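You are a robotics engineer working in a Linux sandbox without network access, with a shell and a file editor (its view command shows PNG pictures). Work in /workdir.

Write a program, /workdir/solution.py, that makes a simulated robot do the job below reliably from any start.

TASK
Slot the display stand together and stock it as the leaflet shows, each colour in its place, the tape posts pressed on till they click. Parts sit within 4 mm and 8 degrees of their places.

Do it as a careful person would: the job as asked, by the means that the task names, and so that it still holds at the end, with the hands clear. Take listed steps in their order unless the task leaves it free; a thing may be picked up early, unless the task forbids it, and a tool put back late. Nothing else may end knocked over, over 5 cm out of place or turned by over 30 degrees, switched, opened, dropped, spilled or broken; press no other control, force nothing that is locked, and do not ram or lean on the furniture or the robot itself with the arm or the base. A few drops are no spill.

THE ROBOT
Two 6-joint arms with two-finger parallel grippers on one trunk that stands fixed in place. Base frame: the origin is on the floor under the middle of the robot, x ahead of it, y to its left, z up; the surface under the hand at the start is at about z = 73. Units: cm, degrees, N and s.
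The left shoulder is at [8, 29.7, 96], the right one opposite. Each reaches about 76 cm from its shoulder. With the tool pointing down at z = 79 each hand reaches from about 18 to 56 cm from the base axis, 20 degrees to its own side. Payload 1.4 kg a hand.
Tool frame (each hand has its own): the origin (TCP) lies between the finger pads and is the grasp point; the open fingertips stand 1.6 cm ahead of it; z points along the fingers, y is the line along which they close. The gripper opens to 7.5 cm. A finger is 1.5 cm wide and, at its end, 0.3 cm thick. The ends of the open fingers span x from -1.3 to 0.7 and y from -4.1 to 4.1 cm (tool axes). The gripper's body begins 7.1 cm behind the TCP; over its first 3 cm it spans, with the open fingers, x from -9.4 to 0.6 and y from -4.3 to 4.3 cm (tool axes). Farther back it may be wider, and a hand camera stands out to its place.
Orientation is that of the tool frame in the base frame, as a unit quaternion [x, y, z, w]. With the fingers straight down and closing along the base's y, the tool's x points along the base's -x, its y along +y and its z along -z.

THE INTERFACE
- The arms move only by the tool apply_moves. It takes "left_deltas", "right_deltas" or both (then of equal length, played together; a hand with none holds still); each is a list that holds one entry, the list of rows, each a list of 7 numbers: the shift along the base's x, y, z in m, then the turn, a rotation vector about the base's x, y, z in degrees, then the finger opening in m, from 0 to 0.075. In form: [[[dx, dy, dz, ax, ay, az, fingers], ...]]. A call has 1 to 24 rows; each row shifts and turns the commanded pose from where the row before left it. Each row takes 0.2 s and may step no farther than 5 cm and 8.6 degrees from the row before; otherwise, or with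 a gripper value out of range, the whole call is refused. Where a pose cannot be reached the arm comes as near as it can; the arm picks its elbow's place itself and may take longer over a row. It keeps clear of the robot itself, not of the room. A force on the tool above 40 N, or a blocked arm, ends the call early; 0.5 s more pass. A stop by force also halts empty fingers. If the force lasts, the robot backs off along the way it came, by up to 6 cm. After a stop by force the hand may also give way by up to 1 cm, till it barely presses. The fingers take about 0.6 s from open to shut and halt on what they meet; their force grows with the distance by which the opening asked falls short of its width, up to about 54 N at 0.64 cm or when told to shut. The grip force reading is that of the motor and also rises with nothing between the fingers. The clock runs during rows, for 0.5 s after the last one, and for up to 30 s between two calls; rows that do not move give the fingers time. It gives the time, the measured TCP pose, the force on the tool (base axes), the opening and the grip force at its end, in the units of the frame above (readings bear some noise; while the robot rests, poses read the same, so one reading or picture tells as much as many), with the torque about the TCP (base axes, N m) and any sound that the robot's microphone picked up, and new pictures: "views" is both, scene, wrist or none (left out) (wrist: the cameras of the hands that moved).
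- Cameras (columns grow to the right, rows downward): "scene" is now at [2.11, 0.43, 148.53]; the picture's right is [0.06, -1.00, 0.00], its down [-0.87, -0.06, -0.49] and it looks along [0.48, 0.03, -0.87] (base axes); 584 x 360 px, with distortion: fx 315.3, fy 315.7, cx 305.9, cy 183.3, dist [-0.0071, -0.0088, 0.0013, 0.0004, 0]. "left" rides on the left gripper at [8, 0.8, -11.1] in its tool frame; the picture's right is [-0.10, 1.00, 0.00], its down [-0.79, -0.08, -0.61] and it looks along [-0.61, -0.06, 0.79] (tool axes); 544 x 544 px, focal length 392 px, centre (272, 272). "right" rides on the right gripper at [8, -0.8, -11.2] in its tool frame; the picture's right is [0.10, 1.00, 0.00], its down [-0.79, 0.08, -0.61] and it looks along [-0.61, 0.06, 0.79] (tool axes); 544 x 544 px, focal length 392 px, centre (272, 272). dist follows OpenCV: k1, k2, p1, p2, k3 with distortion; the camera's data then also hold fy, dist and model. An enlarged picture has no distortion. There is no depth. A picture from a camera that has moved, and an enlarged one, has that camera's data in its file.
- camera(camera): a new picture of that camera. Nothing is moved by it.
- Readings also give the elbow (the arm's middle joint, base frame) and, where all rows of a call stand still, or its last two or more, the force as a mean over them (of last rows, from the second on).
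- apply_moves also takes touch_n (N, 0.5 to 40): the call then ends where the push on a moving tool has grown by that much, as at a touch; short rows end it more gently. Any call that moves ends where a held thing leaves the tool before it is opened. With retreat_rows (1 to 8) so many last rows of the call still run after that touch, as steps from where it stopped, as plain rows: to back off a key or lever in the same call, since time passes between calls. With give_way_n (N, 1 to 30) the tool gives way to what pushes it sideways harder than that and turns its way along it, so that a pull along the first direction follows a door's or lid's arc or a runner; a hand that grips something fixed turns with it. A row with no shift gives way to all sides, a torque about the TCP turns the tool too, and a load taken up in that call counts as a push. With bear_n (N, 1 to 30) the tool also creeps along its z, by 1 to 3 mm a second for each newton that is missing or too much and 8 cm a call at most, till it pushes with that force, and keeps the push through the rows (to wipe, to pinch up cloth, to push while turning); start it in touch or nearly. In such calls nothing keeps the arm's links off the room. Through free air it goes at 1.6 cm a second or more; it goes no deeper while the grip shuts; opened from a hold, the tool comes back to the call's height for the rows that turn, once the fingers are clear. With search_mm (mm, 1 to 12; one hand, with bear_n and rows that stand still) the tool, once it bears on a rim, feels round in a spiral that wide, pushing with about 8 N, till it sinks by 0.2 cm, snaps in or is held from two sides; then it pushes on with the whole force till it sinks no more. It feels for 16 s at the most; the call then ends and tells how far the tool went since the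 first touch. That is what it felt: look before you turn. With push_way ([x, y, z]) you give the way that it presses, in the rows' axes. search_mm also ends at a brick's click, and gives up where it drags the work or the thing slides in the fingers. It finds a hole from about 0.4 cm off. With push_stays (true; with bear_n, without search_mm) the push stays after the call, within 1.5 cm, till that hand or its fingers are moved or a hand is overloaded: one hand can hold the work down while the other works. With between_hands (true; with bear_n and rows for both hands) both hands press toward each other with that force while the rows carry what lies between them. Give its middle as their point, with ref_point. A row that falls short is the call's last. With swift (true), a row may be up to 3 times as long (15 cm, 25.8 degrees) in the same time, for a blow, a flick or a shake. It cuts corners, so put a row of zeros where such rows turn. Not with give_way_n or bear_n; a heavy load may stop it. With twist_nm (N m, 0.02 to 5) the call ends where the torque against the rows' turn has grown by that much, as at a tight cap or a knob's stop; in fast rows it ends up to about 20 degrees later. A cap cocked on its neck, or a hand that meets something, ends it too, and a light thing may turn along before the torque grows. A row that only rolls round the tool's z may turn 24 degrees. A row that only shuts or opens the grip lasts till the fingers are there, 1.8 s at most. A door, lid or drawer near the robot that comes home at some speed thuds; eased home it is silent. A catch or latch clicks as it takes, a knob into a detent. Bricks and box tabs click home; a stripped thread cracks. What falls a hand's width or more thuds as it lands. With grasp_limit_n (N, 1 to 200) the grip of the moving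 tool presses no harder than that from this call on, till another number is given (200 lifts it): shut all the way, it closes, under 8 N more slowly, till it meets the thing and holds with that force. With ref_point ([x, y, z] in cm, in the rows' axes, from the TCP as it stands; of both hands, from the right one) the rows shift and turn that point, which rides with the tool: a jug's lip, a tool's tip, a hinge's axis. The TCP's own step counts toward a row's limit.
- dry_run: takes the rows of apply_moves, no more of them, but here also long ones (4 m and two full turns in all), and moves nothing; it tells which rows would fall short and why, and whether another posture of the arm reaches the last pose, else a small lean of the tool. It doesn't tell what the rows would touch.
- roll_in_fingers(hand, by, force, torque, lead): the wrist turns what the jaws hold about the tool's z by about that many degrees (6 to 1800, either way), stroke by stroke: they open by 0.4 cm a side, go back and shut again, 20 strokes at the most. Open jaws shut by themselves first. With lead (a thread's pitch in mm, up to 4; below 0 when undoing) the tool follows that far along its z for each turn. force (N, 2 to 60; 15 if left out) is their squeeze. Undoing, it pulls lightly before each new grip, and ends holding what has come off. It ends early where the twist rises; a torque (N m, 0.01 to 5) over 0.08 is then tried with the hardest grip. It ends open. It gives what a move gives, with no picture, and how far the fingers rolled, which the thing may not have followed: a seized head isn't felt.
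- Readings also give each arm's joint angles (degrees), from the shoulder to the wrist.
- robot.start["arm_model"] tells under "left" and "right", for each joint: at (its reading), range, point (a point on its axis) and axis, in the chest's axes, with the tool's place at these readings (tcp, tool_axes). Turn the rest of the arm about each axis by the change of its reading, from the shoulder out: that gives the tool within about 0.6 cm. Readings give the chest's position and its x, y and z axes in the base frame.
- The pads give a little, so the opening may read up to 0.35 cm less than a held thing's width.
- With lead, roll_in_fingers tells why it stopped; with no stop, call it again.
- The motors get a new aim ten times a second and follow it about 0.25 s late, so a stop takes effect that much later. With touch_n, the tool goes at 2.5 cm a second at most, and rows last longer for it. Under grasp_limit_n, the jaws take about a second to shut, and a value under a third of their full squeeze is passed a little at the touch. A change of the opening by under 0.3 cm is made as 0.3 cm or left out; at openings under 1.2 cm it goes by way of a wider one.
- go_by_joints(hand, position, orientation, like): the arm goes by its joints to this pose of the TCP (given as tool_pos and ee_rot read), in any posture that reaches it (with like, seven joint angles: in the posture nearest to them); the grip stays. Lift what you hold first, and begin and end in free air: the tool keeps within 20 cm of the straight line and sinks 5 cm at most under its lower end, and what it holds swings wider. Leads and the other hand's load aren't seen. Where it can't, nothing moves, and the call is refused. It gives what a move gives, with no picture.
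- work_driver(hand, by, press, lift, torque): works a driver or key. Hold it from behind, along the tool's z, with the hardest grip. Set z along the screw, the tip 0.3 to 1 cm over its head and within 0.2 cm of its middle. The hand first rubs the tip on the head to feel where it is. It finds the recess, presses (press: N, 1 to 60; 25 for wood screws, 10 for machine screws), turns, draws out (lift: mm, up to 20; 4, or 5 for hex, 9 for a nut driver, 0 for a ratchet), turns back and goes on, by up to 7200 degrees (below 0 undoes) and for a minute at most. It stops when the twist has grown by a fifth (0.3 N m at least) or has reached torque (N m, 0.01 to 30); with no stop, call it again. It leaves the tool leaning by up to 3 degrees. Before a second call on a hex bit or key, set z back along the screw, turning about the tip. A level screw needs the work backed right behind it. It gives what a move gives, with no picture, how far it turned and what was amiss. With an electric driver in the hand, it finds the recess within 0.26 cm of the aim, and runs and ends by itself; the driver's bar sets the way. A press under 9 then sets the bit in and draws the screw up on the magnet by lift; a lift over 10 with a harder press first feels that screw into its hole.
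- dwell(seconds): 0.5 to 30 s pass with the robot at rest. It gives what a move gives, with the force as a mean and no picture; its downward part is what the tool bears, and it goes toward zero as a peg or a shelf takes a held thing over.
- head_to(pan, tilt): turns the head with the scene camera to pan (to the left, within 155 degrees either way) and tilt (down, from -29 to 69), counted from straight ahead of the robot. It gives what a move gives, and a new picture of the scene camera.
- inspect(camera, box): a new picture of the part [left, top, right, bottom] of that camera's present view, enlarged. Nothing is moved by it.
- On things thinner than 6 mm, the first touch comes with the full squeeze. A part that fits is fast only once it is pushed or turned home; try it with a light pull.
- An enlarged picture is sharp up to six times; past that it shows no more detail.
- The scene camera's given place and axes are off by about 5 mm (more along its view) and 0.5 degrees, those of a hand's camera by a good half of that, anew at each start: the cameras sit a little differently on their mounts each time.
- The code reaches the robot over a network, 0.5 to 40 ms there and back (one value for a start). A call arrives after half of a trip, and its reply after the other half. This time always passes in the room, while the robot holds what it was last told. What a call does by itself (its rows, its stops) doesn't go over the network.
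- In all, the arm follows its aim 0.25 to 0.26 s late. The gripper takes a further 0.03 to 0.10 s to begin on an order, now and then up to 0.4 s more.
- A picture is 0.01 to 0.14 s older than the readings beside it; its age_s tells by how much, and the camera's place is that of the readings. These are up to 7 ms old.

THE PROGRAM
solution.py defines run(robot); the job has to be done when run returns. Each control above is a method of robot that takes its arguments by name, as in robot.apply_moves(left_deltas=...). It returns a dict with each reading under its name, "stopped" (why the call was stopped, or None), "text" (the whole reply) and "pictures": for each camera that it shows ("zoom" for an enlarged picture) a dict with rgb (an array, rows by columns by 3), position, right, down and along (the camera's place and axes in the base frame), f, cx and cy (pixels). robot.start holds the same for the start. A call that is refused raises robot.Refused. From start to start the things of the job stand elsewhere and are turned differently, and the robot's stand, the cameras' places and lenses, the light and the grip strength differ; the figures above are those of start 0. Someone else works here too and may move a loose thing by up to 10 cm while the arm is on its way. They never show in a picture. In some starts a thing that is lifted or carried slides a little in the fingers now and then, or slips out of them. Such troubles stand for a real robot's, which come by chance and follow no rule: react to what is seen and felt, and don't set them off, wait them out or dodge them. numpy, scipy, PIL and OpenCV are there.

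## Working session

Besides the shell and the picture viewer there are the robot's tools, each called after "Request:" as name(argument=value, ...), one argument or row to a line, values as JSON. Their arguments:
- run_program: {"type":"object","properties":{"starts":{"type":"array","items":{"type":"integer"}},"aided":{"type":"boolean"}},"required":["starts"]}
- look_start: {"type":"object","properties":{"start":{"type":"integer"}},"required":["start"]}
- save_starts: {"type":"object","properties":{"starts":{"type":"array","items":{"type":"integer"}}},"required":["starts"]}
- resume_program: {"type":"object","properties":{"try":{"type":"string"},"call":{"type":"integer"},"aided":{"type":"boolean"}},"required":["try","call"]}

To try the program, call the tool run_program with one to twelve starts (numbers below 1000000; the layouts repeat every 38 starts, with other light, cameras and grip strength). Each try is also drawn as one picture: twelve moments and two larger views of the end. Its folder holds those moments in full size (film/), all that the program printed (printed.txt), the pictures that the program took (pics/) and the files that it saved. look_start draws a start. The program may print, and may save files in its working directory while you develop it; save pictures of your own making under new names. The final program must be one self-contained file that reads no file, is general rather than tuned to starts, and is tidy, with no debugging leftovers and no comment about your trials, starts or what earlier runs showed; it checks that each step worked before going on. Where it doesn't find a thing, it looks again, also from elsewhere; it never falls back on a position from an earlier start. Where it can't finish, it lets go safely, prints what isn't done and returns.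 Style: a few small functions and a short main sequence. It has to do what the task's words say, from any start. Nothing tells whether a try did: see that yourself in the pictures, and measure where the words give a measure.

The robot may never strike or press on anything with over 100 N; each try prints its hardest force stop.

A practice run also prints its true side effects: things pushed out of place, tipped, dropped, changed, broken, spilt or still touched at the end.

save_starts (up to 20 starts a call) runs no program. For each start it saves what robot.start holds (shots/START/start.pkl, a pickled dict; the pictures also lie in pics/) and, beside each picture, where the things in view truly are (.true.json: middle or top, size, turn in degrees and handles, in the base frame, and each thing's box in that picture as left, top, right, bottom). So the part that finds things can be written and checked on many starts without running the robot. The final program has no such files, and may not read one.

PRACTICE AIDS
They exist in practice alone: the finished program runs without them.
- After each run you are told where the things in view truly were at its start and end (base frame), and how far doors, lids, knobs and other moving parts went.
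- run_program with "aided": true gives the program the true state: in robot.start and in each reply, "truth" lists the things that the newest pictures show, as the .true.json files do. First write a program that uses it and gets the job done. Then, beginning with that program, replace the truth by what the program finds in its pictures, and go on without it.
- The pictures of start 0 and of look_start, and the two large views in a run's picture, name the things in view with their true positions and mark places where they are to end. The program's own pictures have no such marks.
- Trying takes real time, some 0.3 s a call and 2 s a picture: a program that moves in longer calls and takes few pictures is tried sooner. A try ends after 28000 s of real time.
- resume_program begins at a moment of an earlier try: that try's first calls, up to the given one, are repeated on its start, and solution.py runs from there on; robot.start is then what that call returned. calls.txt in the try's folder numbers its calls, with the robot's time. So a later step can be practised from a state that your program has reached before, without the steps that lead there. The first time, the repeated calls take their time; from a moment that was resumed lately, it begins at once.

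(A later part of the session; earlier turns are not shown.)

Request:
run_program(
  starts=[18,25,26,28,33,35,36,10],
)

```text
start 18: the program ran to its end; ended at 2838 s after 1768 calls; force stops 0; side effects: none; picture: runs/047_start18/film.png
truly, at the start (base frame, cm): stand base middle [56.5, 4.5, 73.9], turned -90.0 degrees; stepped side middle [58.1, 35.1, 83.5], turned -93.0 degrees; stepped side middle [57.9, 30.1, 83.5], turned -93.0 degrees; header sign middle [57.1, 25.1, 76.4], turned -3.0 degrees; stand shelf middle [56.2, -21.0, 73.5], turned 0.0 degrees; stand shelf middle [56.2, -29.0, 73.5], turned 0.0 degrees; stand shelf middle [56.2, -13.0, 74.0], turned 0.0 degrees; washi tape roll middle [37.1, -19.4, 73.7], turned 95.0 degrees; flower stamp middle [37.1, 35.7, 74.2], turned -82.0 degrees; washi tape roll middle [39.3, -29.1, 73.7], turned 72.0 degrees; flower stamp middle [37.2, 12.9, 74.2], turned 85.0 degrees; washi tape roll middle [35.4, 0.8, 73.7], turned 23.0 degrees; flower stamp middle [43.0, 10.1, 74.2], turned 17.0 degrees; glitter jar middle [41.0, 22.1, 74.9], turned -111.0 degrees; glitter jar middle [42.4, 35.7, 74.9], turned -79.0 degrees; glitter jar middle [42.7, 3.4, 74.9], turned 157.0 degrees
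truly, at the end (base frame, cm): stand base middle [40.9, 3.0, 73.9], turned -93.0 degrees; stepped side middle [42.0, 12.4, 83.5], turned -93.0 degrees; stepped side middle [41.0, -6.5, 83.5], turned -93.0 degrees; header sign middle [49.4, 2.6, 92.5], turned -93.0 degrees; stand shelf middle [35.0, 3.3, 78.0], turned 87.0 degrees; stand shelf middle [40.3, 3.0, 81.5], turned 87.0 degrees; stand shelf middle [45.5, 2.7, 85.5], turned 87.0 degrees; washi tape roll middle [45.9, 8.3, 86.2], turned 151.0 degrees; flower stamp middle [35.4, 8.9, 79.1], turned 177.0 degrees; washi tape roll middle [45.5, 2.7, 86.2], turned -147.0 degrees; flower stamp middle [35.1, 3.2, 79.1], turned 177.0 degrees; washi tape roll middle [45.1, -2.8, 86.2], turned -53.0 degrees; flower stamp middle [34.7, -2.3, 79.1], turned 87.0 degrees; glitter jar middle [40.7, 9.6, 83.3], turned -169.0 degrees; glitter jar middle [40.4, 5.2, 83.3], turned -147.0 degrees; glitter jar middle [40.1, 0.8, 83.3], turned 142.0 degrees
The stand is assembled and stocked.

start 25: the program ran to its end; ended at 2102 s after 1235 calls; force stops 0; side effects: none; picture: runs/047_start25/film.png
truly, at the start (base frame, cm): stand base middle [61.5, -6.7, 73.9], turned -89.0 degrees; stepped side middle [63.9, 24.1, 83.5], turned -79.0 degrees; stepped side middle [64.9, 19.2, 83.5], turned -79.0 degrees; header sign middle [65.4, 14.2, 76.4], turned 11.0 degrees; stand shelf middle [57.6, -31.3, 73.5], turned -1.0 degrees; stand shelf middle [61.2, -39.0, 73.5], turned 0.0 degrees; stand shelf middle [61.2, -23.0, 74.0], turned 0.0 degrees; washi tape roll middle [41.4, -24.8, 73.7], turned -160.0 degrees; flower stamp middle [40.7, -10.2, 74.2], turned -39.0 degrees; washi tape roll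 middle [47.7, -45.2, 73.7], turned -1.0 degrees; flower stamp middle [50.6, 15.6, 74.2], turned 11.0 degrees; washi tape roll middle [40.1, -16.6, 73.7], turned -11.0 degrees; flower stamp middle [40.1, 12.2, 74.2], turned -109.0 degrees; glitter jar middle [43.2, 3.0, 74.9], turned -18.0 degrees; glitter jar middle [47.1, -4.5, 74.9], turned -7.0 degrees; glitter jar middle [41.8, 22.9, 74.9], turned -107.0 degrees
truly, at the end (base frame, cm): stand base middle [45.2, -5.1, 73.9], turned -84.0 degrees; stepped side middle [44.8, 4.4, 83.5], turned -84.0 degrees; stepped side middle [46.7, -14.5, 83.5], turned -84.0 degrees; header sign middle [53.6, -4.3, 92.5], turned -84.0 degrees; stand shelf middle [39.2, -5.7, 78.0], turned 96.0 degrees; stand shelf middle [44.6, -5.2, 81.5], turned 96.0 degrees; stand shelf middle [49.8, -4.6, 85.5], turned 96.0 degrees; washi tape roll middle [49.3, 0.9, 86.2], turned -81.0 degrees; flower stamp middle [38.7, -0.2, 79.1], turned -84.0 degrees; washi tape roll middle [49.9, -4.6, 86.2], turned 95.0 degrees; flower stamp middle [39.2, -5.7, 79.1], turned 96.0 degrees; washi tape roll middle [50.5, -10.2, 86.2], turned -98.0 degrees; flower stamp middle [39.8, -11.3, 79.1], turned -175.0 degrees; glitter jar middle [43.9, 1.4, 83.3], turned -42.0 degrees; glitter jar middle [44.4, -3.0, 83.3], turned 29.0 degrees; glitter jar middle [44.9, -7.3, 83.3], turned -116.0 degrees
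The stand is assembled and stocked.

start 26: the program ran to its end; ended at 2019 s after 1191 calls; force stops 0; side effects: fs rack on the floor; fs stamp0 on the floor; fs stamp1 on the floor; fs jar0 on the floor; fs jar1 on the floor; fs jar2 on the floor; picture: runs/047_start26/film.png
truly, at the start (base frame, cm): stand base middle [56.5, -5.5, 73.9], turned -90.0 degrees; stepped side middle [62.4, 25.4, 83.5], turned -95.0 degrees; stepped side middle [61.9, 20.5, 83.5], turned -95.0 degrees; header sign middle [60.9, 15.5, 76.4], turned -5.0 degrees; stand shelf middle [56.2, -31.0, 73.5], turned 0.0 degrees; stand shelf middle [56.2, -39.0, 73.5], turned 0.0 degrees; stand shelf middle [56.2, -23.0, 74.0], turned 0.0 degrees; washi tape roll middle [39.4, -23.4, 73.7], turned -12.0 degrees; flower stamp middle [42.0, -1.7, 74.2], turned -136.0 degrees; washi tape roll middle [40.6, -35.0, 73.7], turned -170.0 degrees; flower stamp middle [36.2, 25.0, 74.2], turned -41.0 degrees; washi tape roll middle [40.5, -12.5, 73.7], turned -122.0 degrees; flower stamp middle [37.1, 9.8, 74.2], turned 137.0 degrees; glitter jar middle [34.7, 16.6, 74.9], turned 47.0 degrees; glitter jar middle [45.9, 19.2, 74.9], turned -112.0 degrees; glitter jar middle [35.1, -4.8, 74.9], turned 87.0 degrees
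truly, at the end (base frame, cm): stand base middle [44.8, 7.6, 73.9], turned -34.0 degrees; stepped side middle [43.5, 30.9, 64.5], turned 6.0 degrees; header sign middle [55.4, 30.8, 74.2], turned 8.0 degrees; stand shelf middle [53.5, 33.0, 66.4], turned -175.0 degrees; washi tape roll middle [48.3, 32.0, 68.2], turned 48.0 degrees; flower stamp middle [50.2, 19.2, 1.4], turned -153.0 degrees; washi tape roll middle [53.7, 32.4, 66.9], turned -42.0 degrees; flower stamp middle [62.3, 89.1, 1.6], turned 136.0 degrees; washi tape roll middle [59.1, 32.9, 65.5], turned 158.0 degrees; flower stamp middle [56.7, 30.0, 53.4], turned -102.0 degrees; glitter jar middle [19.8, -18.9, 4.0], turned -119.0 degrees; glitter jar middle [65.6, 12.8, 1.4], turned 16.0 degrees; glitter jar middle [43.7, 50.4, 1.4], turned 31.0 degrees; tape post middle [48.4, 31.6, 68.7], turned -175.0 degrees; tape post middle [53.8, 32.0, 67.4], turned 127.0 degrees; tape post middle [59.2, 32.5, 66.0], turned -130.0 degrees
Stopped: can't make out the stand
Not done: header

start 28: the program ran to its end; ended at 1998 s after 1192 calls; force stops 0; side effects: none; picture: runs/047_start28/film.png
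truly, at the start (base frame, cm): stand base middle [61.5, -0.5, 73.9], turned -90.0 degrees; stepped side middle [67.2, 27.8, 83.5], turned -89.0 degrees; stepped side middle [67.3, 22.8, 83.5], turned -89.0 degrees; header sign middle [66.9, 17.8, 76.4], turned 1.0 degrees; stand shelf middle [57.9, -29.1, 73.5], turned -1.0 degrees; stand shelf middle [60.9, -36.4, 73.5], turned 3.0 degrees; stand shelf middle [60.4, -17.7, 74.0], turned 3.0 degrees; washi tape roll middle [40.3, -23.6, 73.7], turned 79.0 degrees; flower stamp middle [44.2, 8.0, 74.2], turned -49.0 degrees; washi tape roll middle [41.7, -31.9, 73.7], turned 104.0 degrees; flower stamp middle [42.4, 24.6, 74.2], turned 149.0 degrees; washi tape roll middle [38.1, -3.2, 73.7], turned 72.0 degrees; flower stamp middle [54.4, 28.8, 74.2], turned 85.0 degrees; glitter jar middle [38.0, 9.2, 74.9], turned 82.0 degrees; glitter jar middle [44.6, 19.1, 74.9], turned 92.0 degrees; glitter jar middle [39.6, 15.3, 74.9], turned -51.0 degrees
truly, at the end (base frame, cm): stand base middle [50.6, 0.9, 73.9], turned -96.0 degrees; stepped side middle [52.3, 10.3, 83.5], turned -96.0 degrees; stepped side middle [50.1, -8.6, 83.5], turned -96.0 degrees; header sign middle [66.8, 17.8, 76.4], turned 2.0 degrees; stand shelf middle [44.7, 1.6, 78.0], turned 83.0 degrees; stand shelf middle [50.0, 1.0, 81.5], turned 83.0 degrees; stand shelf middle [55.2, 0.4, 85.5], turned 83.0 degrees; washi tape roll middle [55.9, 6.1, 86.2], turned 112.0 degrees; flower stamp middle [45.4, 7.2, 79.1], turned -7.0 degrees; washi tape roll middle [55.2, 0.5, 86.2], turned -174.0 degrees; flower stamp middle [44.8, 1.6, 79.1], turned 83.0 degrees; washi tape roll middle [54.5, -5.0, 86.2], turned 169.0 degrees; flower stamp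 middle [44.1, -3.9, 79.1], turned 83.0 degrees; glitter jar middle [50.0, 9.1, 83.4], turned 116.0 degrees; glitter jar middle [49.6, 2.9, 83.2], turned 91.0 degrees; glitter jar middle [49.8, -1.2, 83.3], turned -85.0 degrees
Stopped: out of reach
Not done: red jar, gold jar, blue jar, header

start 33: the program ran to its end; ended at 2003 s after 1144 calls; force stops 0; side effects: none; picture: runs/047_start33/film.png
truly, at the start (base frame, cm): stand base middle [56.5, -5.5, 73.9], turned -90.0 degrees; stepped side middle [59.1, 25.6, 83.5], turned -89.0 degrees; stepped side middle [59.2, 20.6, 83.5], turned -89.0 degrees; header sign middle [58.8, 15.6, 76.4], turned 1.0 degrees; stand shelf middle [56.2, -31.0, 73.5], turned 0.0 degrees; stand shelf middle [54.3, -41.7, 73.5], turned -10.0 degrees; stand shelf middle [55.3, -23.8, 74.0], turned -3.0 degrees; washi tape roll middle [30.8, -17.1, 73.7], turned -139.0 degrees; flower stamp middle [39.9, 23.0, 74.2], turned 149.0 degrees; washi tape roll middle [36.7, -30.7, 73.7], turned -146.0 degrees; flower stamp middle [46.3, 23.0, 74.2], turned -92.0 degrees; washi tape roll middle [38.0, -14.7, 73.7], turned -164.0 degrees; flower stamp middle [43.1, 10.0, 74.2], turned -153.0 degrees; glitter jar middle [37.5, 10.4, 74.9], turned -15.0 degrees; glitter jar middle [41.9, 16.0, 74.9], turned -29.0 degrees; glitter jar middle [37.8, 5.6, 74.9], turned 90.0 degrees
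truly, at the end (base frame, cm): stand base middle [45.3, -6.4, 73.9], turned -86.0 degrees; stepped side middle [45.2, 3.1, 83.5], turned -86.0 degrees; stepped side middle [46.6, -15.9, 83.5], turned -86.0 degrees; header sign middle [53.7, -5.8, 92.5], turned -86.0 degrees; stand shelf middle [39.3, -6.9, 78.0], turned 94.0 degrees; stand shelf middle [44.6, -6.5, 81.5], turned 94.0 degrees; stand shelf middle [49.9, -6.1, 85.5], turned 94.0 degrees; washi tape roll middle [49.5, -0.5, 86.2], turned -90.0 degrees; flower stamp middle [39.0, -1.3, 79.1], turned -176.0 degrees; washi tape roll middle [50.0, -6.1, 86.2], turned 158.0 degrees; flower stamp middle [39.3, -6.8, 79.1], turned -86.0 degrees; washi tape roll middle [50.4, -11.7, 86.2], turned 49.0 degrees; flower stamp middle [39.8, -12.5, 79.1], turned -85.0 degrees; glitter jar middle [44.2, 0.1, 83.3], turned -55.0 degrees; glitter jar middle [44.5, -4.3, 83.3], turned 21.0 degrees; glitter jar middle [44.8, -8.7, 83.3], turned -27.0 degrees
The stand is assembled and stocked.

start 35: the program ran to its end; ended at 2658 s after 1568 calls; force stops 0; side effects: fs side0 on the floor; fs shelf0 on the floor; fs shelf1 on the floor; fs shelf2 on the floor; fs post0 on the floor; fs tape0 on the floor; picture: runs/047_start35/film.png
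truly, at the start (base frame, cm): stand base middle [56.5, 4.5, 73.9], turned -90.0 degrees; stepped side middle [56.9, 34.5, 83.5], turned -99.0 degrees; stepped side middle [56.1, 29.6, 83.5], turned -99.0 degrees; header sign middle [54.8, 24.7, 76.4], turned -9.0 degrees; stand shelf middle [56.2, -21.0, 73.5], turned 0.0 degrees; stand shelf middle [56.2, -29.0, 73.5], turned 0.0 degrees; stand shelf middle [53.7, -12.5, 74.0], turned 3.0 degrees; washi tape roll middle [40.3, -3.6, 73.7], turned 20.0 degrees; flower stamp middle [42.3, 10.6, 74.2], turned -129.0 degrees; washi tape roll middle [39.3, -20.2, 73.7], turned -62.0 degrees; flower stamp middle [40.5, 32.8, 74.2], turned 140.0 degrees; washi tape roll middle [32.0, -5.8, 73.7], turned 155.0 degrees; flower stamp middle [32.3, 30.5, 74.2], turned 121.0 degrees; glitter jar middle [34.2, 10.6, 74.9], turned -167.0 degrees; glitter jar middle [38.3, 24.6, 74.9], turned 73.0 degrees; glitter jar middle [35.4, 4.0, 74.9], turned -22.0 degrees
truly, at the end (base frame, cm): stand base middle [46.7, 3.5, 73.9], turned -77.0 degrees; stepped side middle [30.5, 29.7, 73.3], turned -36.0 degrees; header sign middle [56.4, 24.2, 80.0], turned -11.0 degrees; panel rack middle [56.3, 33.0, 74.5], turned -116.0 degrees; roof piece middle [37.1, -52.0, 74.7], turned 180.0 degrees; roof piece middle [37.1, -62.0, 74.7], turned 180.0 degrees; roof piece middle [37.1, -42.0, 74.7], turned 180.0 degrees; carousel rabbit middle [45.0, -49.8, 78.6], turned 180.0 degrees; carousel rabbit middle [45.0, -58.6, 78.6], turned 180.0 degrees; carousel lamb middle [45.0, -54.2, 78.5], turned -180.0 degrees; carousel lamb middle [45.0, -45.4, 78.5], turned -180.0 degrees; carousel duck middle [45.1, -63.0, 78.5], turned -180.0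 degrees; carousel duck middle [45.1, -41.0, 78.5], turned -180.0 degrees; animal rack middle [45.2, -52.0, 73.9], turned -90.0 degrees
Stopped: can't make out the stand
Not done: header

start 36: the program ran to its end; ended at 2457 s after 1521 calls; force stops 0; side effects: none; picture: runs/047_start36/film.png
truly, at the start (base frame, cm): stand base middle [61.8, -5.4, 73.9], turned -90.0 degrees; stepped side middle [66.6, 23.7, 83.5], turned -87.0 degrees; stepped side middle [66.9, 18.7, 83.5], turned -87.0 degrees; header sign middle [66.6, 13.7, 76.4], turned 3.0 degrees; stand shelf middle [61.2, -31.0, 73.5], turned 0.0 degrees; stand shelf middle [58.6, -43.0, 73.5], turned 2.0 degrees; stand shelf middle [59.8, -23.0, 74.0], turned -1.0 degrees; washi tape roll middle [45.8, -1.3, 73.7], turned -168.0 degrees; flower stamp middle [39.3, 3.6, 74.2], turned 24.0 degrees; washi tape roll middle [42.3, -44.8, 73.7], turned 92.0 degrees; flower stamp middle [49.4, 14.4, 74.2], turned -123.0 degrees; washi tape roll middle [40.4, -23.4, 73.7], turned -64.0 degrees; flower stamp middle [52.3, 25.5, 74.2], turned 63.0 degrees; glitter jar middle [37.8, 22.9, 74.9], turned -156.0 degrees; glitter jar middle [41.4, 29.5, 74.9], turned -39.0 degrees; glitter jar middle [44.7, -16.2, 74.9], turned -178.0 degrees
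truly, at the end (base frame, cm): stand base middle [45.8, -5.7, 73.9], turned -83.0 degrees; stepped side middle [45.3, 3.8, 83.5], turned -83.0 degrees; stepped side middle [47.4, -15.1, 83.5], turned -83.0 degrees; header sign middle [54.2, -4.7, 92.5], turned -84.0 degrees; stand shelf middle [39.9, -6.4, 78.0], turned 96.0 degrees; stand shelf middle [45.1, -5.8, 81.5], turned 97.0 degrees; stand shelf middle [50.4, -5.2, 85.5], turned 97.0 degrees; washi tape roll middle [49.6, 0.3, 86.2], turned -146.0 degrees; flower stamp middle [39.3, -0.8, 79.1], turned 96.0 degrees; washi tape roll middle [50.4, -5.2, 86.2], turned -155.0 degrees; flower stamp middle [39.9, -6.4, 79.1], turned -83.0 degrees; washi tape roll middle [51.1, -10.8, 86.2], turned 31.0 degrees; flower stamp middle [40.6, -12.0, 79.1], turned 96.0 degrees; glitter jar middle [44.4, 0.8, 83.3], turned -74.0 degrees; glitter jar middle [44.9, -3.6, 83.3], turned 42.0 degrees; glitter jar middle [45.4, -8.0, 83.3], turned 53.0 degrees
The stand is assembled and stocked.

start 10: the program ran to its end; ended at 327 s after 181 calls; force stops 0; side effects: fs tape0 is still touched; picture: runs/047_start10/film.png
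truly, at the start (base frame, cm): stand base middle [61.1, 3.6, 73.9], turned -88.0 degrees; stepped side middle [67.2, 34.6, 83.5], turned -95.0 degrees; stepped side middle [66.8, 29.6, 83.5], turned -95.0 degrees; header sign middle [65.8, 24.7, 76.4], turned -5.0 degrees; stand shelf middle [61.0, -20.7, 73.5], turned 2.0 degrees; stand shelf middle [58.0, -30.1, 73.5], turned -11.0 degrees; stand shelf middle [61.2, -13.0, 74.0], turned 0.0 degrees; washi tape roll middle [43.3, -16.6, 73.7], turned 89.0 degrees; flower stamp middle [42.8, 11.9, 74.2], turned -103.0 degrees; washi tape roll middle [41.5, -32.5, 73.7], turned 88.0 degrees; flower stamp middle [49.6, 22.1, 74.2], turned -34.0 degrees; washi tape roll middle [41.2, -1.3, 73.7], turned -89.0 degrees; flower stamp middle [42.0, 18.5, 74.2], turned 0.0 degrees; glitter jar middle [42.3, -9.5, 74.9], turned 70.0 degrees; glitter jar middle [46.9, 34.4, 74.9], turned 17.0 degrees; glitter jar middle [44.5, 24.8, 74.9], turned 93.0 degrees
truly, at the end (base frame, cm): stand base middle [61.1, 3.6, 73.9], turned -88.0 degrees; stepped side middle [67.2, 34.6, 83.5], turned -95.0 degrees; stepped side middle [66.8, 29.6, 83.5], turned -95.0 degrees; header sign middle [65.8, 24.7, 76.4], turned -5.0 degrees; stand shelf middle [61.0, -20.7, 73.5], turned 2.0 degrees; stand shelf middle [58.0, -30.1, 73.5], turned -11.0 degrees; stand shelf middle [61.2, -13.0, 74.0], turned 0.0 degrees; washi tape roll middle [44.6, -20.7, 76.5], turned -150.0 degrees; flower stamp middle [42.8, 11.9, 74.2], turned -103.0 degrees; washi tape roll middle [41.5, -32.5, 73.7], turned 88.0 degrees; flower stamp middle [49.6, 22.1, 74.2], turned -34.0 degrees; washi tape roll middle [41.2, -1.3, 73.7], turned -89.0 degrees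; flower stamp middle [42.0, 18.5, 74.2], turned 0.0 degrees; glitter jar middle [46.6, -35.2, 74.9], turned -80.0 degrees; glitter jar middle [46.9, 34.4, 74.9], turned 17.0 degrees; glitter jar middle [44.5, 24.8, 74.9], turned 93.0 degrees
Stopped: the hand is held up
Not done: right side, left side, white shelf, pink shelf, yellow shelf, left post, middle post, right post, teal roll, pink roll, purple roll, red jar, gold jar, green jar, blue jar, orange stamp, black stamp, teal stamp, header
```

```bash
cd /workdir && cp -r src bak/src_047 && python3 st.py 047; cat lg.sh hd.sh
```

```text
start10 174 calls 288s: 
   78 ! set_aside the hand is held up
   92 look 14s right post [6.8 1.9 0. ] stock 0.00
   103 ! set_aside the hand is held up
   123 ! set_aside the hand is held up
   142 ! set_aside the hand is held up
   162 ! set_aside the hand is held up
  
start18 1768 calls 2240s: aside5 draw@155 risi@181:1/4 lesi whsh pish yesh lepo mipo ripo tero piro puro reja goja grja blja orst blst test he@1026:5/15 
   1194 ! mount can't see the header over the stand
   he@1201:4/18 
   1342 ! mount can't see the header over the stand
   he@1348:4/16 
   1513 ! mount can't see the header over the stand
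   he@1520:4/17 
   1685 ! mount can't see the header over the stand
   he@1692:2/7
start25 1235 calls 1466s: 
   171 look 9s orange stamp [4.4 1.6 0.7] stock 0.00
   aside9 draw@245 risi lesi whsh@372:1/4 pish yesh lepo mipo ripo tero piro puro reja goja grja blja orst blst test he@1106:3/13
start26 1191 calls 1537s: aside6 draw@175 risi lesi whsh pish yesh lepo mipo ripo tero@610:1/4 piro puro reja goja grja blja orst blst test he@1032:2/21 
   1182 ! mount can't see the header over the stand
   1184 SOUND heard: thud
   1188 ! look_round can't make out the stand
   1191 STOP stopped in row 14 (left hand): the arm was blocked
   1191 SOUND heard: thud, thud, thud, thud
  
start28 1190 calls 1425s: aside7 draw@190 risi lesi whsh pish yesh lepo mipo ripo tero piro puro reja goja grja blja orst blst test he@1005:4/16 
   1152 ! mount can't see the header over the stand
   1161 look 15s base [ 3.3 3.5 -10.6] LOST red jar LOST gold jar LOST blue jar UNSEATED red jar UNSEATED gold jar UNSEATED blue jar stock 0.15
   he 
   1162 ! mount out of reach
   1167 look 4s LOST red jar LOST gold jar LOST blue jar stock 0.15
   he 
   1167 ! mount out of reach
   1172 look 3s LOST red jar LOST gold jar LOST blue jar stock 0.14
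   he 
   1172 ! mount out of reach
   1177 look 4s LOST red jar LOST gold jar LOST blue jar stock 0.14
   he 
   1177 ! mount out of reach
   1182 look 5s LOST red jar LOST gold jar LOST blue jar stock 0.15
  
start33 1144 calls 1346s: aside7 draw@192 risi lesi whsh pish yesh lepo mipo ripo tero piro puro reja goja grja blja orst blst test he
start35 1561 calls 2004s: aside8 draw@217 risi lesi whsh pish yesh lepo mipo ripo tero piro puro reja goja grja blja orst blst test he@1056:3/18 
   1214 ! mount out of reach
   he@1219:4/17 
   1379 ! mount can't see the header over the stand
   he@1385:4/15 
   1549 STOP stopped in row 8 (left hand): the arm was blocked
   1549 ! mount stopped in row 8 (left hand): the arm was blocked
   1554 SOUND heard: thud, thud, thud, thud
   1557 ! look_round can't make out the stand
  
start36 1521 calls 1871s: aside6 draw@174 risi lesi whsh pish yesh lepo mipo ripo tero piro puro reja goja grja blja orst blst test he@1047:6/15 
   1217 ! mount can't see the header over the stand
   he@1223:4/17 
   1381 ! mount can't see the header over the stand
   he@1387:3/17
#!/bin/bash
# usage: lg.sh rundir [from-pattern]
sed -n "/${2:-PLAN}/,\$p" $1/log.txt | grep -v -E '  fit[0-9]|route' | sed -E 's/^\[([0-9]+) [0-9]+s\]/\1/' | tr -s ' ' | cut -c1-${3:-170}
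#!/bin/bash
# compact joining log: hd.sh run "pattern" [lines]
sed -n "/> mount $2/,\$p" $1/log.txt | grep -E "< gauge|< bear|< aim|! |< pick|look" | sed -E 's/^\[([0-9]+) [0-9]+s\]/\1/; s/< gauge [0-9]+ //; s/ side//g; s/< bear_down [0-9]+ (F=[0-9.]+).*/\1/; s/< aim ([0-9]+).*/aim\1/' | tr -s ' ' | sed -E 's/\[ /[/g; s/, /,/g;s/([^0-9])0\./\1./g' | awk '{ if ($2 ~ /^(F=|aim)/) {p=p" "$2} else {n=$1; $1=""; print n p $0; p=""} }' | head -${3:-30} | cut -c1-150
```

View /workdir/runs/047_start26/film.png

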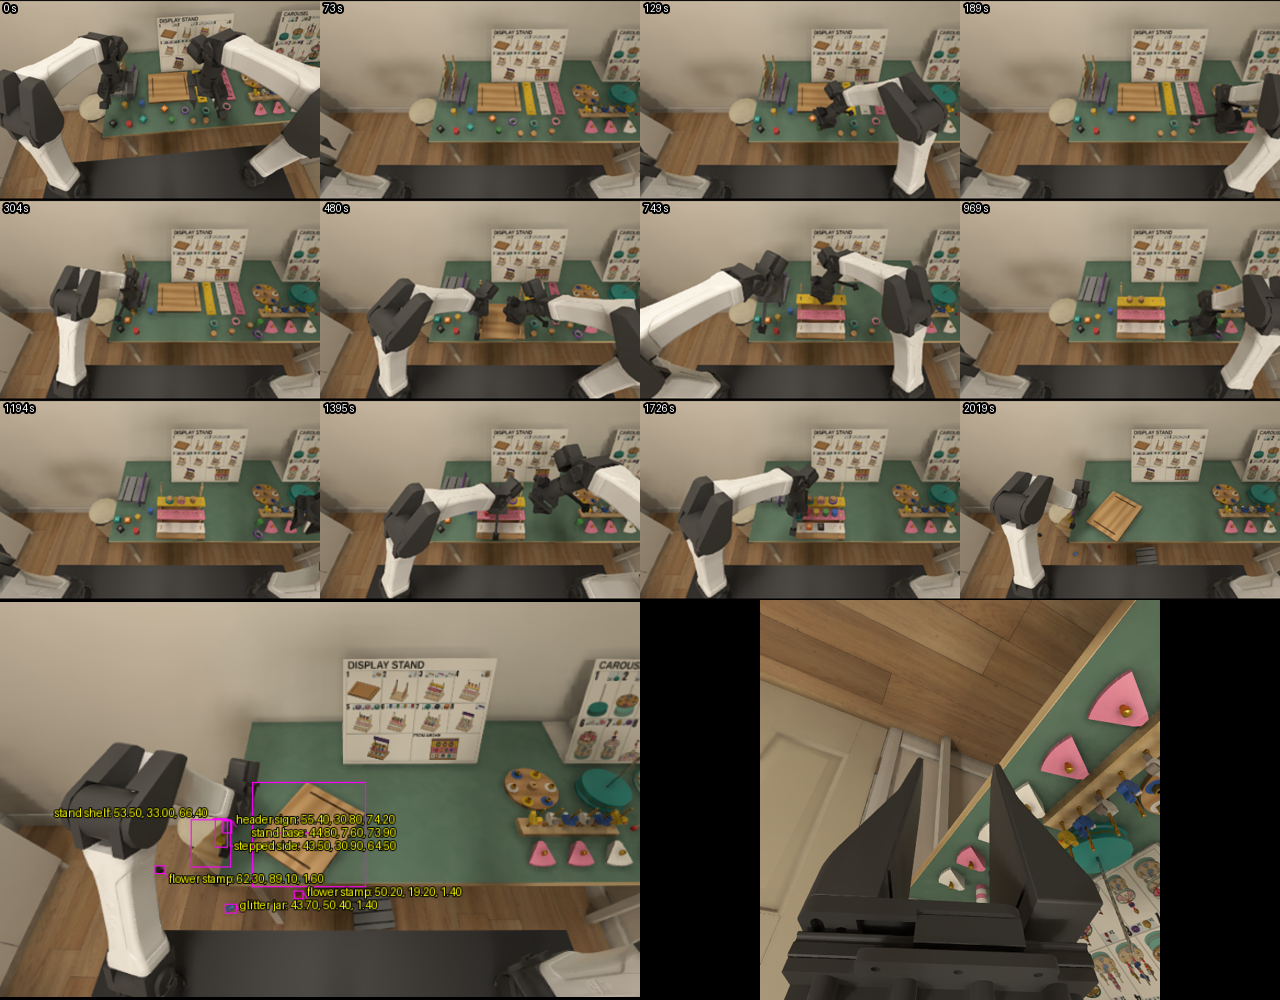

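```bash
cd /workdir && ./hd.sh runs/047_start26 "header" 60; echo; ./hd.sh runs/047_start33 header 30; echo; ./hd.sh runs/047_start25 header 40
```

```text
1037 fit177 look_at .0s m=.87 m0=.87 n=52 [.4 -.09 -.04 . . -.07]
1042 < pick left worth .83 lean 60 width .5
1050 #178 m.82 [[.26,.31,5.65],[.38,.32,5.58]] rot [.4 -.6 .4] slid [.4 -.3 .9] right[-.1 -. -.1] left[-. -.1 -.1]
1056 aim2 #179 m.82 [[.09,-.18,4.24],[.08,-.16,4.46]] rot [-.7 .2 -.1] slid [.4 -.3 .9] right[-.1 -.1 -.3] left[-. -.1 -.1]
1069 aim8 #180 m.84 [[.18,-.06,2.06],[.17,-.04,2.25]] rot [-.7 3. -.3] slid [.4 -.3 1.3] right[-.1 .4 -.9] left[-. .5 . ]
1073 F=.0 #181 m.82 [[.19,-.04,2.07],[.28,-.06,2.24]] rot [-.6 3. .1] slid [.4 -.3 1.3] right[-. .6 -.4] left[-. .6 -. ]
1078 F=1.4 #182 m.84 [[.19,-.07,2.05],[.3,-.08,2.16]] rot [-.4 3. .1] slid [.4 -.3 1.3] right[-. .8 -.4] left[-. .9 -. ]
1083 F=2.0 #183 m.83 [[.16,-.11,2.05],[.21,-.11,2.08]] rot [-.3 3. -.1] slid [.4 -.3 1.5] right[-. 1.3 -.7] left[-. 1.4 -. ]
1088 F=2.6 #184 m.83 [[.15,-.16,2.05],[-.0,-.12,2.41]] rot [-1.1 2.9 -.5] slid [.4 -.3 1.5] right[-. 2. -.6] left[-. 2.1 -.2]
1094 aim2 #185 m.82 [[.14,-.65,3.77],[-.03,-.64,4.03]] rot [-.9 .4 -.4] slid [.4 -.2 1.1] right[. . -.3] left[-. . -.2]
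1104 aim5 #186 m.83 [[.11,-.02,2.04],[.18,-.02,2.01]] rot [-. 2.7 .1] slid [.4 -.3 1.5] right[-. .2 -.3] left[-. .3 -.1]
1108 F=.0 #187 m.83 [[.13,-.08,2.05],[.08,-.07,2.27]] rot [-.8 2.6 -.3] slid [.4 -.3 1.5] right[-.1 .6 -.7] left[-. .8 -.1]
1113 F=1.4 #188 m.83 [[.14,-.07,2.04],[.3,-.09,2.21]] rot [-.5 2.9 .3] slid [.4 -.3 1.7] right[-. .8 -.2] left[-. .8 -. ]
1118 F=2.0 #189 m.83 [[-.02,-.08,1.95],[.14,-.06,1.92]] rot [. 3.2 .4] slid [.4 -.3 1.5] right[-. .7 -.2] left[-. .6 . ]
1122 F=.0 #190 m.83 [[-.02,-.08,1.93],[.17,-.07,1.82]] rot [.1 3.2 .4] slid [.4 -.3 1.6] right[.1 .7 -.2] left[-. .7 .1]
1127 F=1.4 #191 m.84 [[-.03,-.08,1.94],[.12,-.06,1.79]] rot [.3 3.2 .4] slid [.4 -.2 1.6] right[. .5 -.2] left[-. .5 -. ]
1132 F=2.0 #192 m.86 [[-.13,-.06,1.92],[-.01,-.04,1.73]] rot [.5 3.3 .2] slid [.4 -.3 1.4] right[-. .2 -.4] left[-. .2 -.1]
1137 F=2.6 #193 m.86 [[-.12,.03,1.63],[-.02,.06,1.2]] rot [1.2 3.6 .1] slid [.4 -.3 1.5] right[-. -.1 -.5] left[-. -.2 -.1]
1141 F=.0 #194 m.85 [[-.11,-.0,1.14],[-.0,.02,.85]] rot [.9 3.4 -. ] slid [.4 -.3 1.5] right[-. .2 -.4] left[. .2 . ]
1145 F=.0 #195 m.84 [[-.1,-.05,.77],[.0,-.03,.78]] rot [-. 3.1 -.2] slid [.4 -.3 1.5] right[-. .7 -.4] left[. .7 .3]
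1149 F=.0 #196 m.84 [[-.09,-.06,.27],[-.03,-.04,.63]] rot [-1.2 2.8 -.5] slid [.4 -.3 1.5] right[. 1.2 -.1] left[.1 1.3 .7]
1153 F=.0 #197 m.84 [[-.09,-.06,.21],[.0,-.05,.73]] rot [-1.4 2.8 -.5] slid [.4 -.3 1.5] right[-.1 1.3 -.1] left[.1 1.3 .7]
1158 F=1.4 #198 m.83 [[-.1,-.06,.14],[-.1,-.02,.68]] rot [-1.4 2.8 -.6] slid [.4 -.3 1.4] right[-.1 1.1 .1] left[.1 1.2 .6]
1163 F=2.0 #199 m.83 [[-.09,-.05,.05],[-.06,-.0,.38]] rot [-1. 2.7 -.5] slid [.4 -.3 1.3] right[-. .7 -. ] left[.1 .8 .7]
1167 F=.0 #200 m.83 [[-.08,-.07,.06],[-.09,.07,.38]] rot [-1. 2.7 -.6] slid [.3 -.3 1.3] right[-. .7 -.2] left[.1 .8 .8]
1172 F=1.4 #201 m.84 [[-.06,-.3,.11],[-.28,.28,.41]] rot [-1.2 3.1 -.4] slid [.2 -.2 .9] right[-. .9 .2] left[.1 1. 1. ]
1177 F=2.0 #202 m.74 [[.47,-.29,-.18],[-1.08,1.83,.56]] rot [-2.2 3.9 -.7] slid [. -.1 -1. ] right[.1 2.1 .9] left[.2 2.1 -.5]
1182 F=2.6 ! fit_in Trouble can't see the header over the stand
1182 ! mount Trouble can't see the header over the stand
1188 ! look_round can't make out the stand

1095 fit178 look_at .0s m=.80 m0=.80 n=51 [.19 -.1 -.03 . . -.44]
1099 < pick left worth .53 lean 60 width .52
1108 #179 m.79 [[.03,.32,5.36],[.04,.35,5.32]] rot [.2 .3 .1] slid [.1 -.2 .8] right[-. -.1 . ] left[-. -.1 -.1]
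1114 aim2 #180 m.81 [[.16,-.1,4.46],[.01,-.08,4.7]] rot [-.7 -. -.4] slid [.1 -.3 .7] right[-. -.1 -.1] left[-. -. -.1]
1127 aim8 #181 m.83 [[.01,-.0,1.94],[.03,.02,1.97]] rot [-.2 2.5 -.1] slid [.1 -.2 1. ] right[-. .1 -.1] left[-. .1 . ]
1131 F=.0 #182 m.81 [[-.03,-.06,1.68],[-.17,-.04,1.83]] rot [-.8 2.5 -.3] slid [.1 -.2 1.2] right[. .3 -.3] left[. .5 . ]
1136 F=1.4 #183 m.82 [[-.08,-.03,.11],[.03,-.02,.24]] rot [-.5 2.2 . ] slid [.1 -.2 .9] right[-. . -.1] left[. .1 .4]
1144 look 4s stock .13

1110 fit190 look_at .0s m=.92 m0=.92 n=78 [.1 .01 -.01 . . .01]
1115 < pick left worth .61 lean 60 width .5
1124 #191 m.82 [[.19,.47,5.73],[.35,.51,5.64]] rot [.3 -.3 .5] slid [. -.1 .3] right[-. -. -.3] left[-. -.1 -.3]
1130 aim2 #192 m.83 [[.07,.03,4.42],[.1,.07,4.63]] rot [-.7 .4 .1] slid [-. -.2 .5] right[-. -.1 -.2] left[. -.1 -. ]
1138 aim3 #193 m.84 [[.21,.03,2.07],[.33,.07,2.04]] rot [-.2 2.3 .3] slid [. -.2 .6] right[-. -. -.3] left[-. -.1 -.2]
1142 F=.0 #194 m.84 [[.23,-.02,2.07],[.23,.03,2.24]] rot [-.8 2.2 -.1] slid [. -.2 .5] right[-. .4 -.5] left[-. .4 -.2]
1147 F=1.4 #195 m.84 [[.26,-.05,2.05],[.33,-.04,2.13]] rot [-.5 2. .1] slid [. -.2 .6] right[-. .8 -.5] left[-. .9 -.2]
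1152 F=2.0 #196 m.83 [[.23,-.09,2.06],[.29,-.06,2.02]] rot [. 1.8 .4] slid [-. -.2 .7] right[. 1.4 . ] left[. 1.5 -.3]
1157 F=2.6 #197 m.84 [[.24,-.15,2.06],[-.01,-.15,2.25]] rot [-.7 1.3 -.9] slid [-. -.2 1.1] right[. 2.2 -.1] left[. 2.3 -.1]
1162 aim1 #198 m.83 [[.34,-.74,4.59],[.25,-.74,4.88]] rot [-.8 -.5 -.1] slid [-.1 -.1 1.2] right[-. -.1 -.3] left[. . -.2]
1173 aim5 #199 m.84 [[.28,.02,2.09],[.35,.03,1.99]] rot [.1 2.3 .2] slid [. -.2 1.2] right[. .3 -.3] left[. .3 -.3]
1177 F=.0 #200 m.84 [[.36,-.04,2.04],[.44,.0,2.16]] rot [-.6 1.5 .1] slid [. -.2 1. ] right[. .9 -.1] left[. .8 .1]
1182 F=1.4 #201 m.84 [[.39,-.05,2.04],[.37,-.04,2.15]] rot [-.4 1.5 .1] slid [-. -.2 1.2] right[. 1.2 .1] left[. 1.3 -.2]
1187 F=2.0 #202 m.84 [[.36,-.11,2.05],[.38,-.08,2.0]] rot [. 1.2 -.1] slid [-. -.2 1.4] right[-. 1.9 -.3] left[. 1.9 -.1]
1192 F=2.6 #203 m.84 [[.34,-.14,2.08],[.16,-.14,2.16]] rot [-.5 .5 -.7] slid [-. -.2 1.8] right[. 2.3 -.2] left[. 2.3 . ]
1198 aim2 #204 m.83 [[.32,-.82,4.49],[.16,-.82,4.85]] rot [-1. -.3 -.2] slid [-. -.1 1.4] right[-. -.1 -.3] left[-. . -.3]
1205 aim2 #205 m.84 [[-.07,-.01,1.88],[-.04,.01,1.81]] rot [-.1 2.8 .1] slid [-. -.2 1.6] right[-. . -.4] left[. . -.3]
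1209 F=.0 #206 m.84 [[-.15,.0,1.53],[-.04,.04,1.32]] rot [.2 3.5 .3] slid [. -.2 1.6] right[-. -.2 -.4] left[. -.3 -.3]
1213 F=.0 #207 m.81 [[-.14,-.01,.99],[-.06,.02,.79]] rot [.2 3.5 .2] slid [-. -.2 1.7] right[-. -.2 -.4] left[. -.2 -.2]
1217 F=.0 #208 m.84 [[-.1,-.08,.51],[-.08,-.05,.7]] rot [-.8 2.7 -.2] slid [-. -.2 1.7] right[-. .7 -.1] left[. .7 .1]
1221 F=.0 #209 m.84 [[-.11,-.08,.47],[-.1,-.05,.67]] rot [-.8 2.7 -.2] slid [-. -.2 1.6] right[-. .7 -.1] left[. .7 .1]
1226 F=1.4 #210 m.84 [[-.07,-.07,.06],[-.08,-.04,.25]] rot [-.8 2.1 -.5] slid [-. -.2 1.6] right[-. .7 -. ] left[.1 .7 .6]
1235 look 4s stock .15
```

```bash
cd /workdir && ./lg.sh runs/047_start10 "set_aside" 170 | head -60; grep -n "^7[0-8] apply" -A0 runs/047_start10/text.txt | cut -c1-200
```

```text
35 > set_aside red jar
35 > pick red jar
42 < reach 2 [ 0.05 -0.04 -0.05 -0.04 0.06 -0.05]
43 < reach 1 [-0.02 0.03 0.01 -0.05 0.18 -0.03]
45 < pick right worth 1.08 lean 25 width 2.65
50 < reach 1 [-0.13 -0.13 -0.01 -0.24 0.24 -0.25]
60 look 12s stock 0.00
60 > set_aside teal roll
60 > pick teal roll
65 < reach 1 [-0.08 0.15 -0.1 -0.18 -0.02 0.38]
66 < reach 1 [ 0.08 0.01 0.01 0.22 0.06 -0.11]
68 < pick right worth 1.16 lean 10 width 3.98
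78 ! set_aside Trouble the hand is held up
78 > back_off
92 look 14s right post [6.8 1.9 0. ] stock 0.00
92 > set_aside teal roll
103 ! set_aside Trouble the hand is held up
103 > back_off
111 look 14s stock 0.00
111 > set_aside teal roll
123 ! set_aside Trouble the hand is held up
123 > back_off
131 look 10s stock 0.00
131 > set_aside teal roll
142 ! set_aside Trouble the hand is held up
142 > back_off
150 look 9s stock 0.00
150 > set_aside teal roll
162 ! set_aside Trouble the hand is held up
162 > back_off
169 look 10s stock 0.00
980:70 apply_moves {'right_deltas': [[[-0.0007, -0.0047, -0.0227, -0.6867, 2.6874, -1.1339, 0.0], [0.0064, -0.0046, -0.0172, 0.7052, -0.4391, 5.0947, 0.0], [0.006, -0.0047, -0.0172, 0.725, -0.5185, 5.
--
1004:72 apply_moves {'right_deltas': [[[0.0015, -0.0048, -0.0002, -1.7352, -0.3858, -0.0955, 0.0], [-0.0002, -0.0006, -0.007, -0.0363, 0.0258, 0.0075, 0.0], [-0.0002, -0.0006, -0.0069, -0.0434, 0.0324
--
1026:73 apply_moves {'right_deltas': [[[-0.0045, 0.0054, 0.0123, 1.5639, 1.1196, -1.453, 0.0], [-0.0002, -0.0002, -0.0061, 0.0398, 0.0274, -0.1856, 0.0], [-0.0002, -0.0002, -0.0061, 0.0328, 0.0341, -0
--
1048:74 apply_moves {'right_deltas': [[[0.0018, -0.0019, 0.0161, -0.7795, -0.4259, 1.2502, 0.0], [-0.0002, -0.0006, -0.006, -0.0307, -0.0087, 0.1555, 0.0], [-0.0002, -0.0006, -0.006, -0.0378, -0.0022,
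--
1070:75 apply_moves {'right_deltas': [[[0.0002, 0.0006, 0.0162, -0.0542, 0.0209, -0.2902, 0.0], [-0.0004, -0.0004, -0.006, 0.0105, 0.041, 0.1432, 0.0], [-0.0004, -0.0004, -0.0059, 0.0034, 0.0476, 0.14
--
1092:76 apply_moves {'right_deltas': [[[0.0007, 0.0007, 0.0161, -0.0243, -0.1011, -0.2475, 0.0], [-0.0005, -0.0004, -0.0059, 0.0019, 0.0759, 0.1312, 0.0], [-0.0005, -0.0004, -0.0059, -0.0052, 0.0825, 
--
1114:77 apply_moves {'right_deltas': [[[0.0011, 0.0007, 0.0163, 0.0027, -0.1985, -0.203, 0.0], [-0.0006, -0.0004, -0.0059, -0.0027, 0.0881, 0.1173, 0.0], [-0.0006, -0.0004, -0.0058, -0.0097, 0.0947, 0
--
1136:78 apply_moves {'right_deltas': [[[0.0008, 0.0037, 0.0163, 0.0169, -0.2918, 0.2749, 0.0], [-0.0007, -0.0003, -0.0058, -0.0082, 0.1213, 0.1087, 0.0], [-0.0007, -0.0003, -0.0058, -0.0153, 0.1278, 0
```

```bash
cd /workdir && awk '/^7[4-8] apply/,/^$/' runs/047_start10/text.txt | grep -E "^7[0-9] |right_(tool|joint|wrist)|reach|note" | cut -c1-220 | head -30; grep -n "call" runs/047_start26/calls.txt | sed -n 1,3p; ls runs/047_start26/ck* | tail -3; for s in 18 25 28 33 35 36; do grep -m1 "> mount header" runs/047_start$s/log.txt; done
```

```text
74 apply_moves {'right_deltas': [[[0.0018, -0.0019, 0.0161, -0.7795, -0.4259, 1.2502, 0.0], [-0.0002, -0.0006, -0.006, -0.0307, -0.0087, 0.1555, 0.0], [-0.0002, -0.0006, -0.006, -0.0378, -0.0022, 0.1588, 0.0], [-0.0002, 
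right_tool_pos: [44.25, -21.71, 77.52]
right_wrist_force: [-1.7, 0.9, 17.6]
right_joint angles: [12.9, 40.7, 0.0, 96.6, 39.7, 78.9, -57.2]
75 apply_moves {'right_deltas': [[[0.0002, 0.0006, 0.0162, -0.0542, 0.0209, -0.2902, 0.0], [-0.0004, -0.0004, -0.006, 0.0105, 0.041, 0.1432, 0.0], [-0.0004, -0.0004, -0.0059, 0.0034, 0.0476, 0.1466, 0.0], [-0.0004, -0.00
right_tool_pos: [44.29, -21.72, 77.5]
right_wrist_force: [0.4, 1.4, 19.1]
right_joint angles: [12.9, 40.7, 0.0, 96.7, 39.6, 78.9, -57.2]
76 apply_moves {'right_deltas': [[[0.0007, 0.0007, 0.0161, -0.0243, -0.1011, -0.2475, 0.0], [-0.0005, -0.0004, -0.0059, 0.0019, 0.0759, 0.1312, 0.0], [-0.0005, -0.0004, -0.0059, -0.0052, 0.0825, 0.1346, 0.0], [-0.0005, -
right_tool_pos: [44.3, -21.72, 77.49]
right_wrist_force: [-2.3, 1.4, 17.7]
right_joint angles: [12.9, 40.7, 0.0, 96.7, 39.5, 78.9, -57.3]
77 apply_moves {'right_deltas': [[[0.0011, 0.0007, 0.0163, 0.0027, -0.1985, -0.203, 0.0], [-0.0006, -0.0004, -0.0059, -0.0027, 0.0881, 0.1173, 0.0], [-0.0006, -0.0004, -0.0058, -0.0097, 0.0947, 0.1207, 0.0], [-0.0006, -0
right_tool_pos: [44.33, -21.73, 77.49]
right_wrist_force: [-2.5, 2.3, 17.9]
right_joint angles: [12.8, 40.7, 0.0, 96.7, 39.4, 78.9, -57.4]
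78 apply_moves {'right_deltas': [[[0.0008, 0.0037, 0.0163, 0.0169, -0.2918, 0.2749, 0.0], [-0.0007, -0.0003, -0.0058, -0.0082, 0.1213, 0.1087, 0.0], [-0.0007, -0.0003, -0.0058, -0.0153, 0.1278, 0.112, 0.0], [-0.0007, -0.
right_tool_pos: [44.35, -21.69, 77.48]
right_wrist_force: [-0.2, -0.4, 20.3]
right_joint angles: [12.9, 40.7, 0.0, 96.8, 39.3, 78.9, -57.5]
79 apply_moves {'right_deltas': [[[0.0099, 0.0029, 0.0234, 0.3977, -1.8634, -0.5081, 0.0], [0.0083, 0.0026, 0.024, 0.4205, -1.8587, -0.5084, 0.0], [-0.0, -0.0, 0.0044, 0.0072, -0.0067, -0.003, 0.0], [-0.0001, -0.0, 0.004
right_tool_pos: [43.9, -21.74, 80.63]
right_wrist_force: [-0.1, -0.1, -3.9]
right_joint angles: [12.9, 37.0, 0.0, 95.0, 45.5, 78.8, -57.4]
right_tool_pos: [40.65, -22.38, 83.96]
right_wrist_force: [5.8, 1.2, -1.4]
right_joint angles: [13.1, 28.0, 0.0, 101.3, 49.1, 78.9, -57.5]
right_tool_pos: [29.29, -47.55, 93.1]
right_wrist_force: [5.3, -3.2, 0.2]
right_joint angles: [-37.3, 9.7, 0.0, 104.4, 60.8, 85.2, -16.4]
runs/047_start26/ck920.pkl
runs/047_start26/ck958.pkl
runs/047_start26/ck992.pkl
[1026 1205s] > mount header
[1106 1307s] > mount header
[1005 1182s] > mount header
[1090 1279s] > mount header
[1056 1272s] > mount header
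[1047 1244s] > mount header
```

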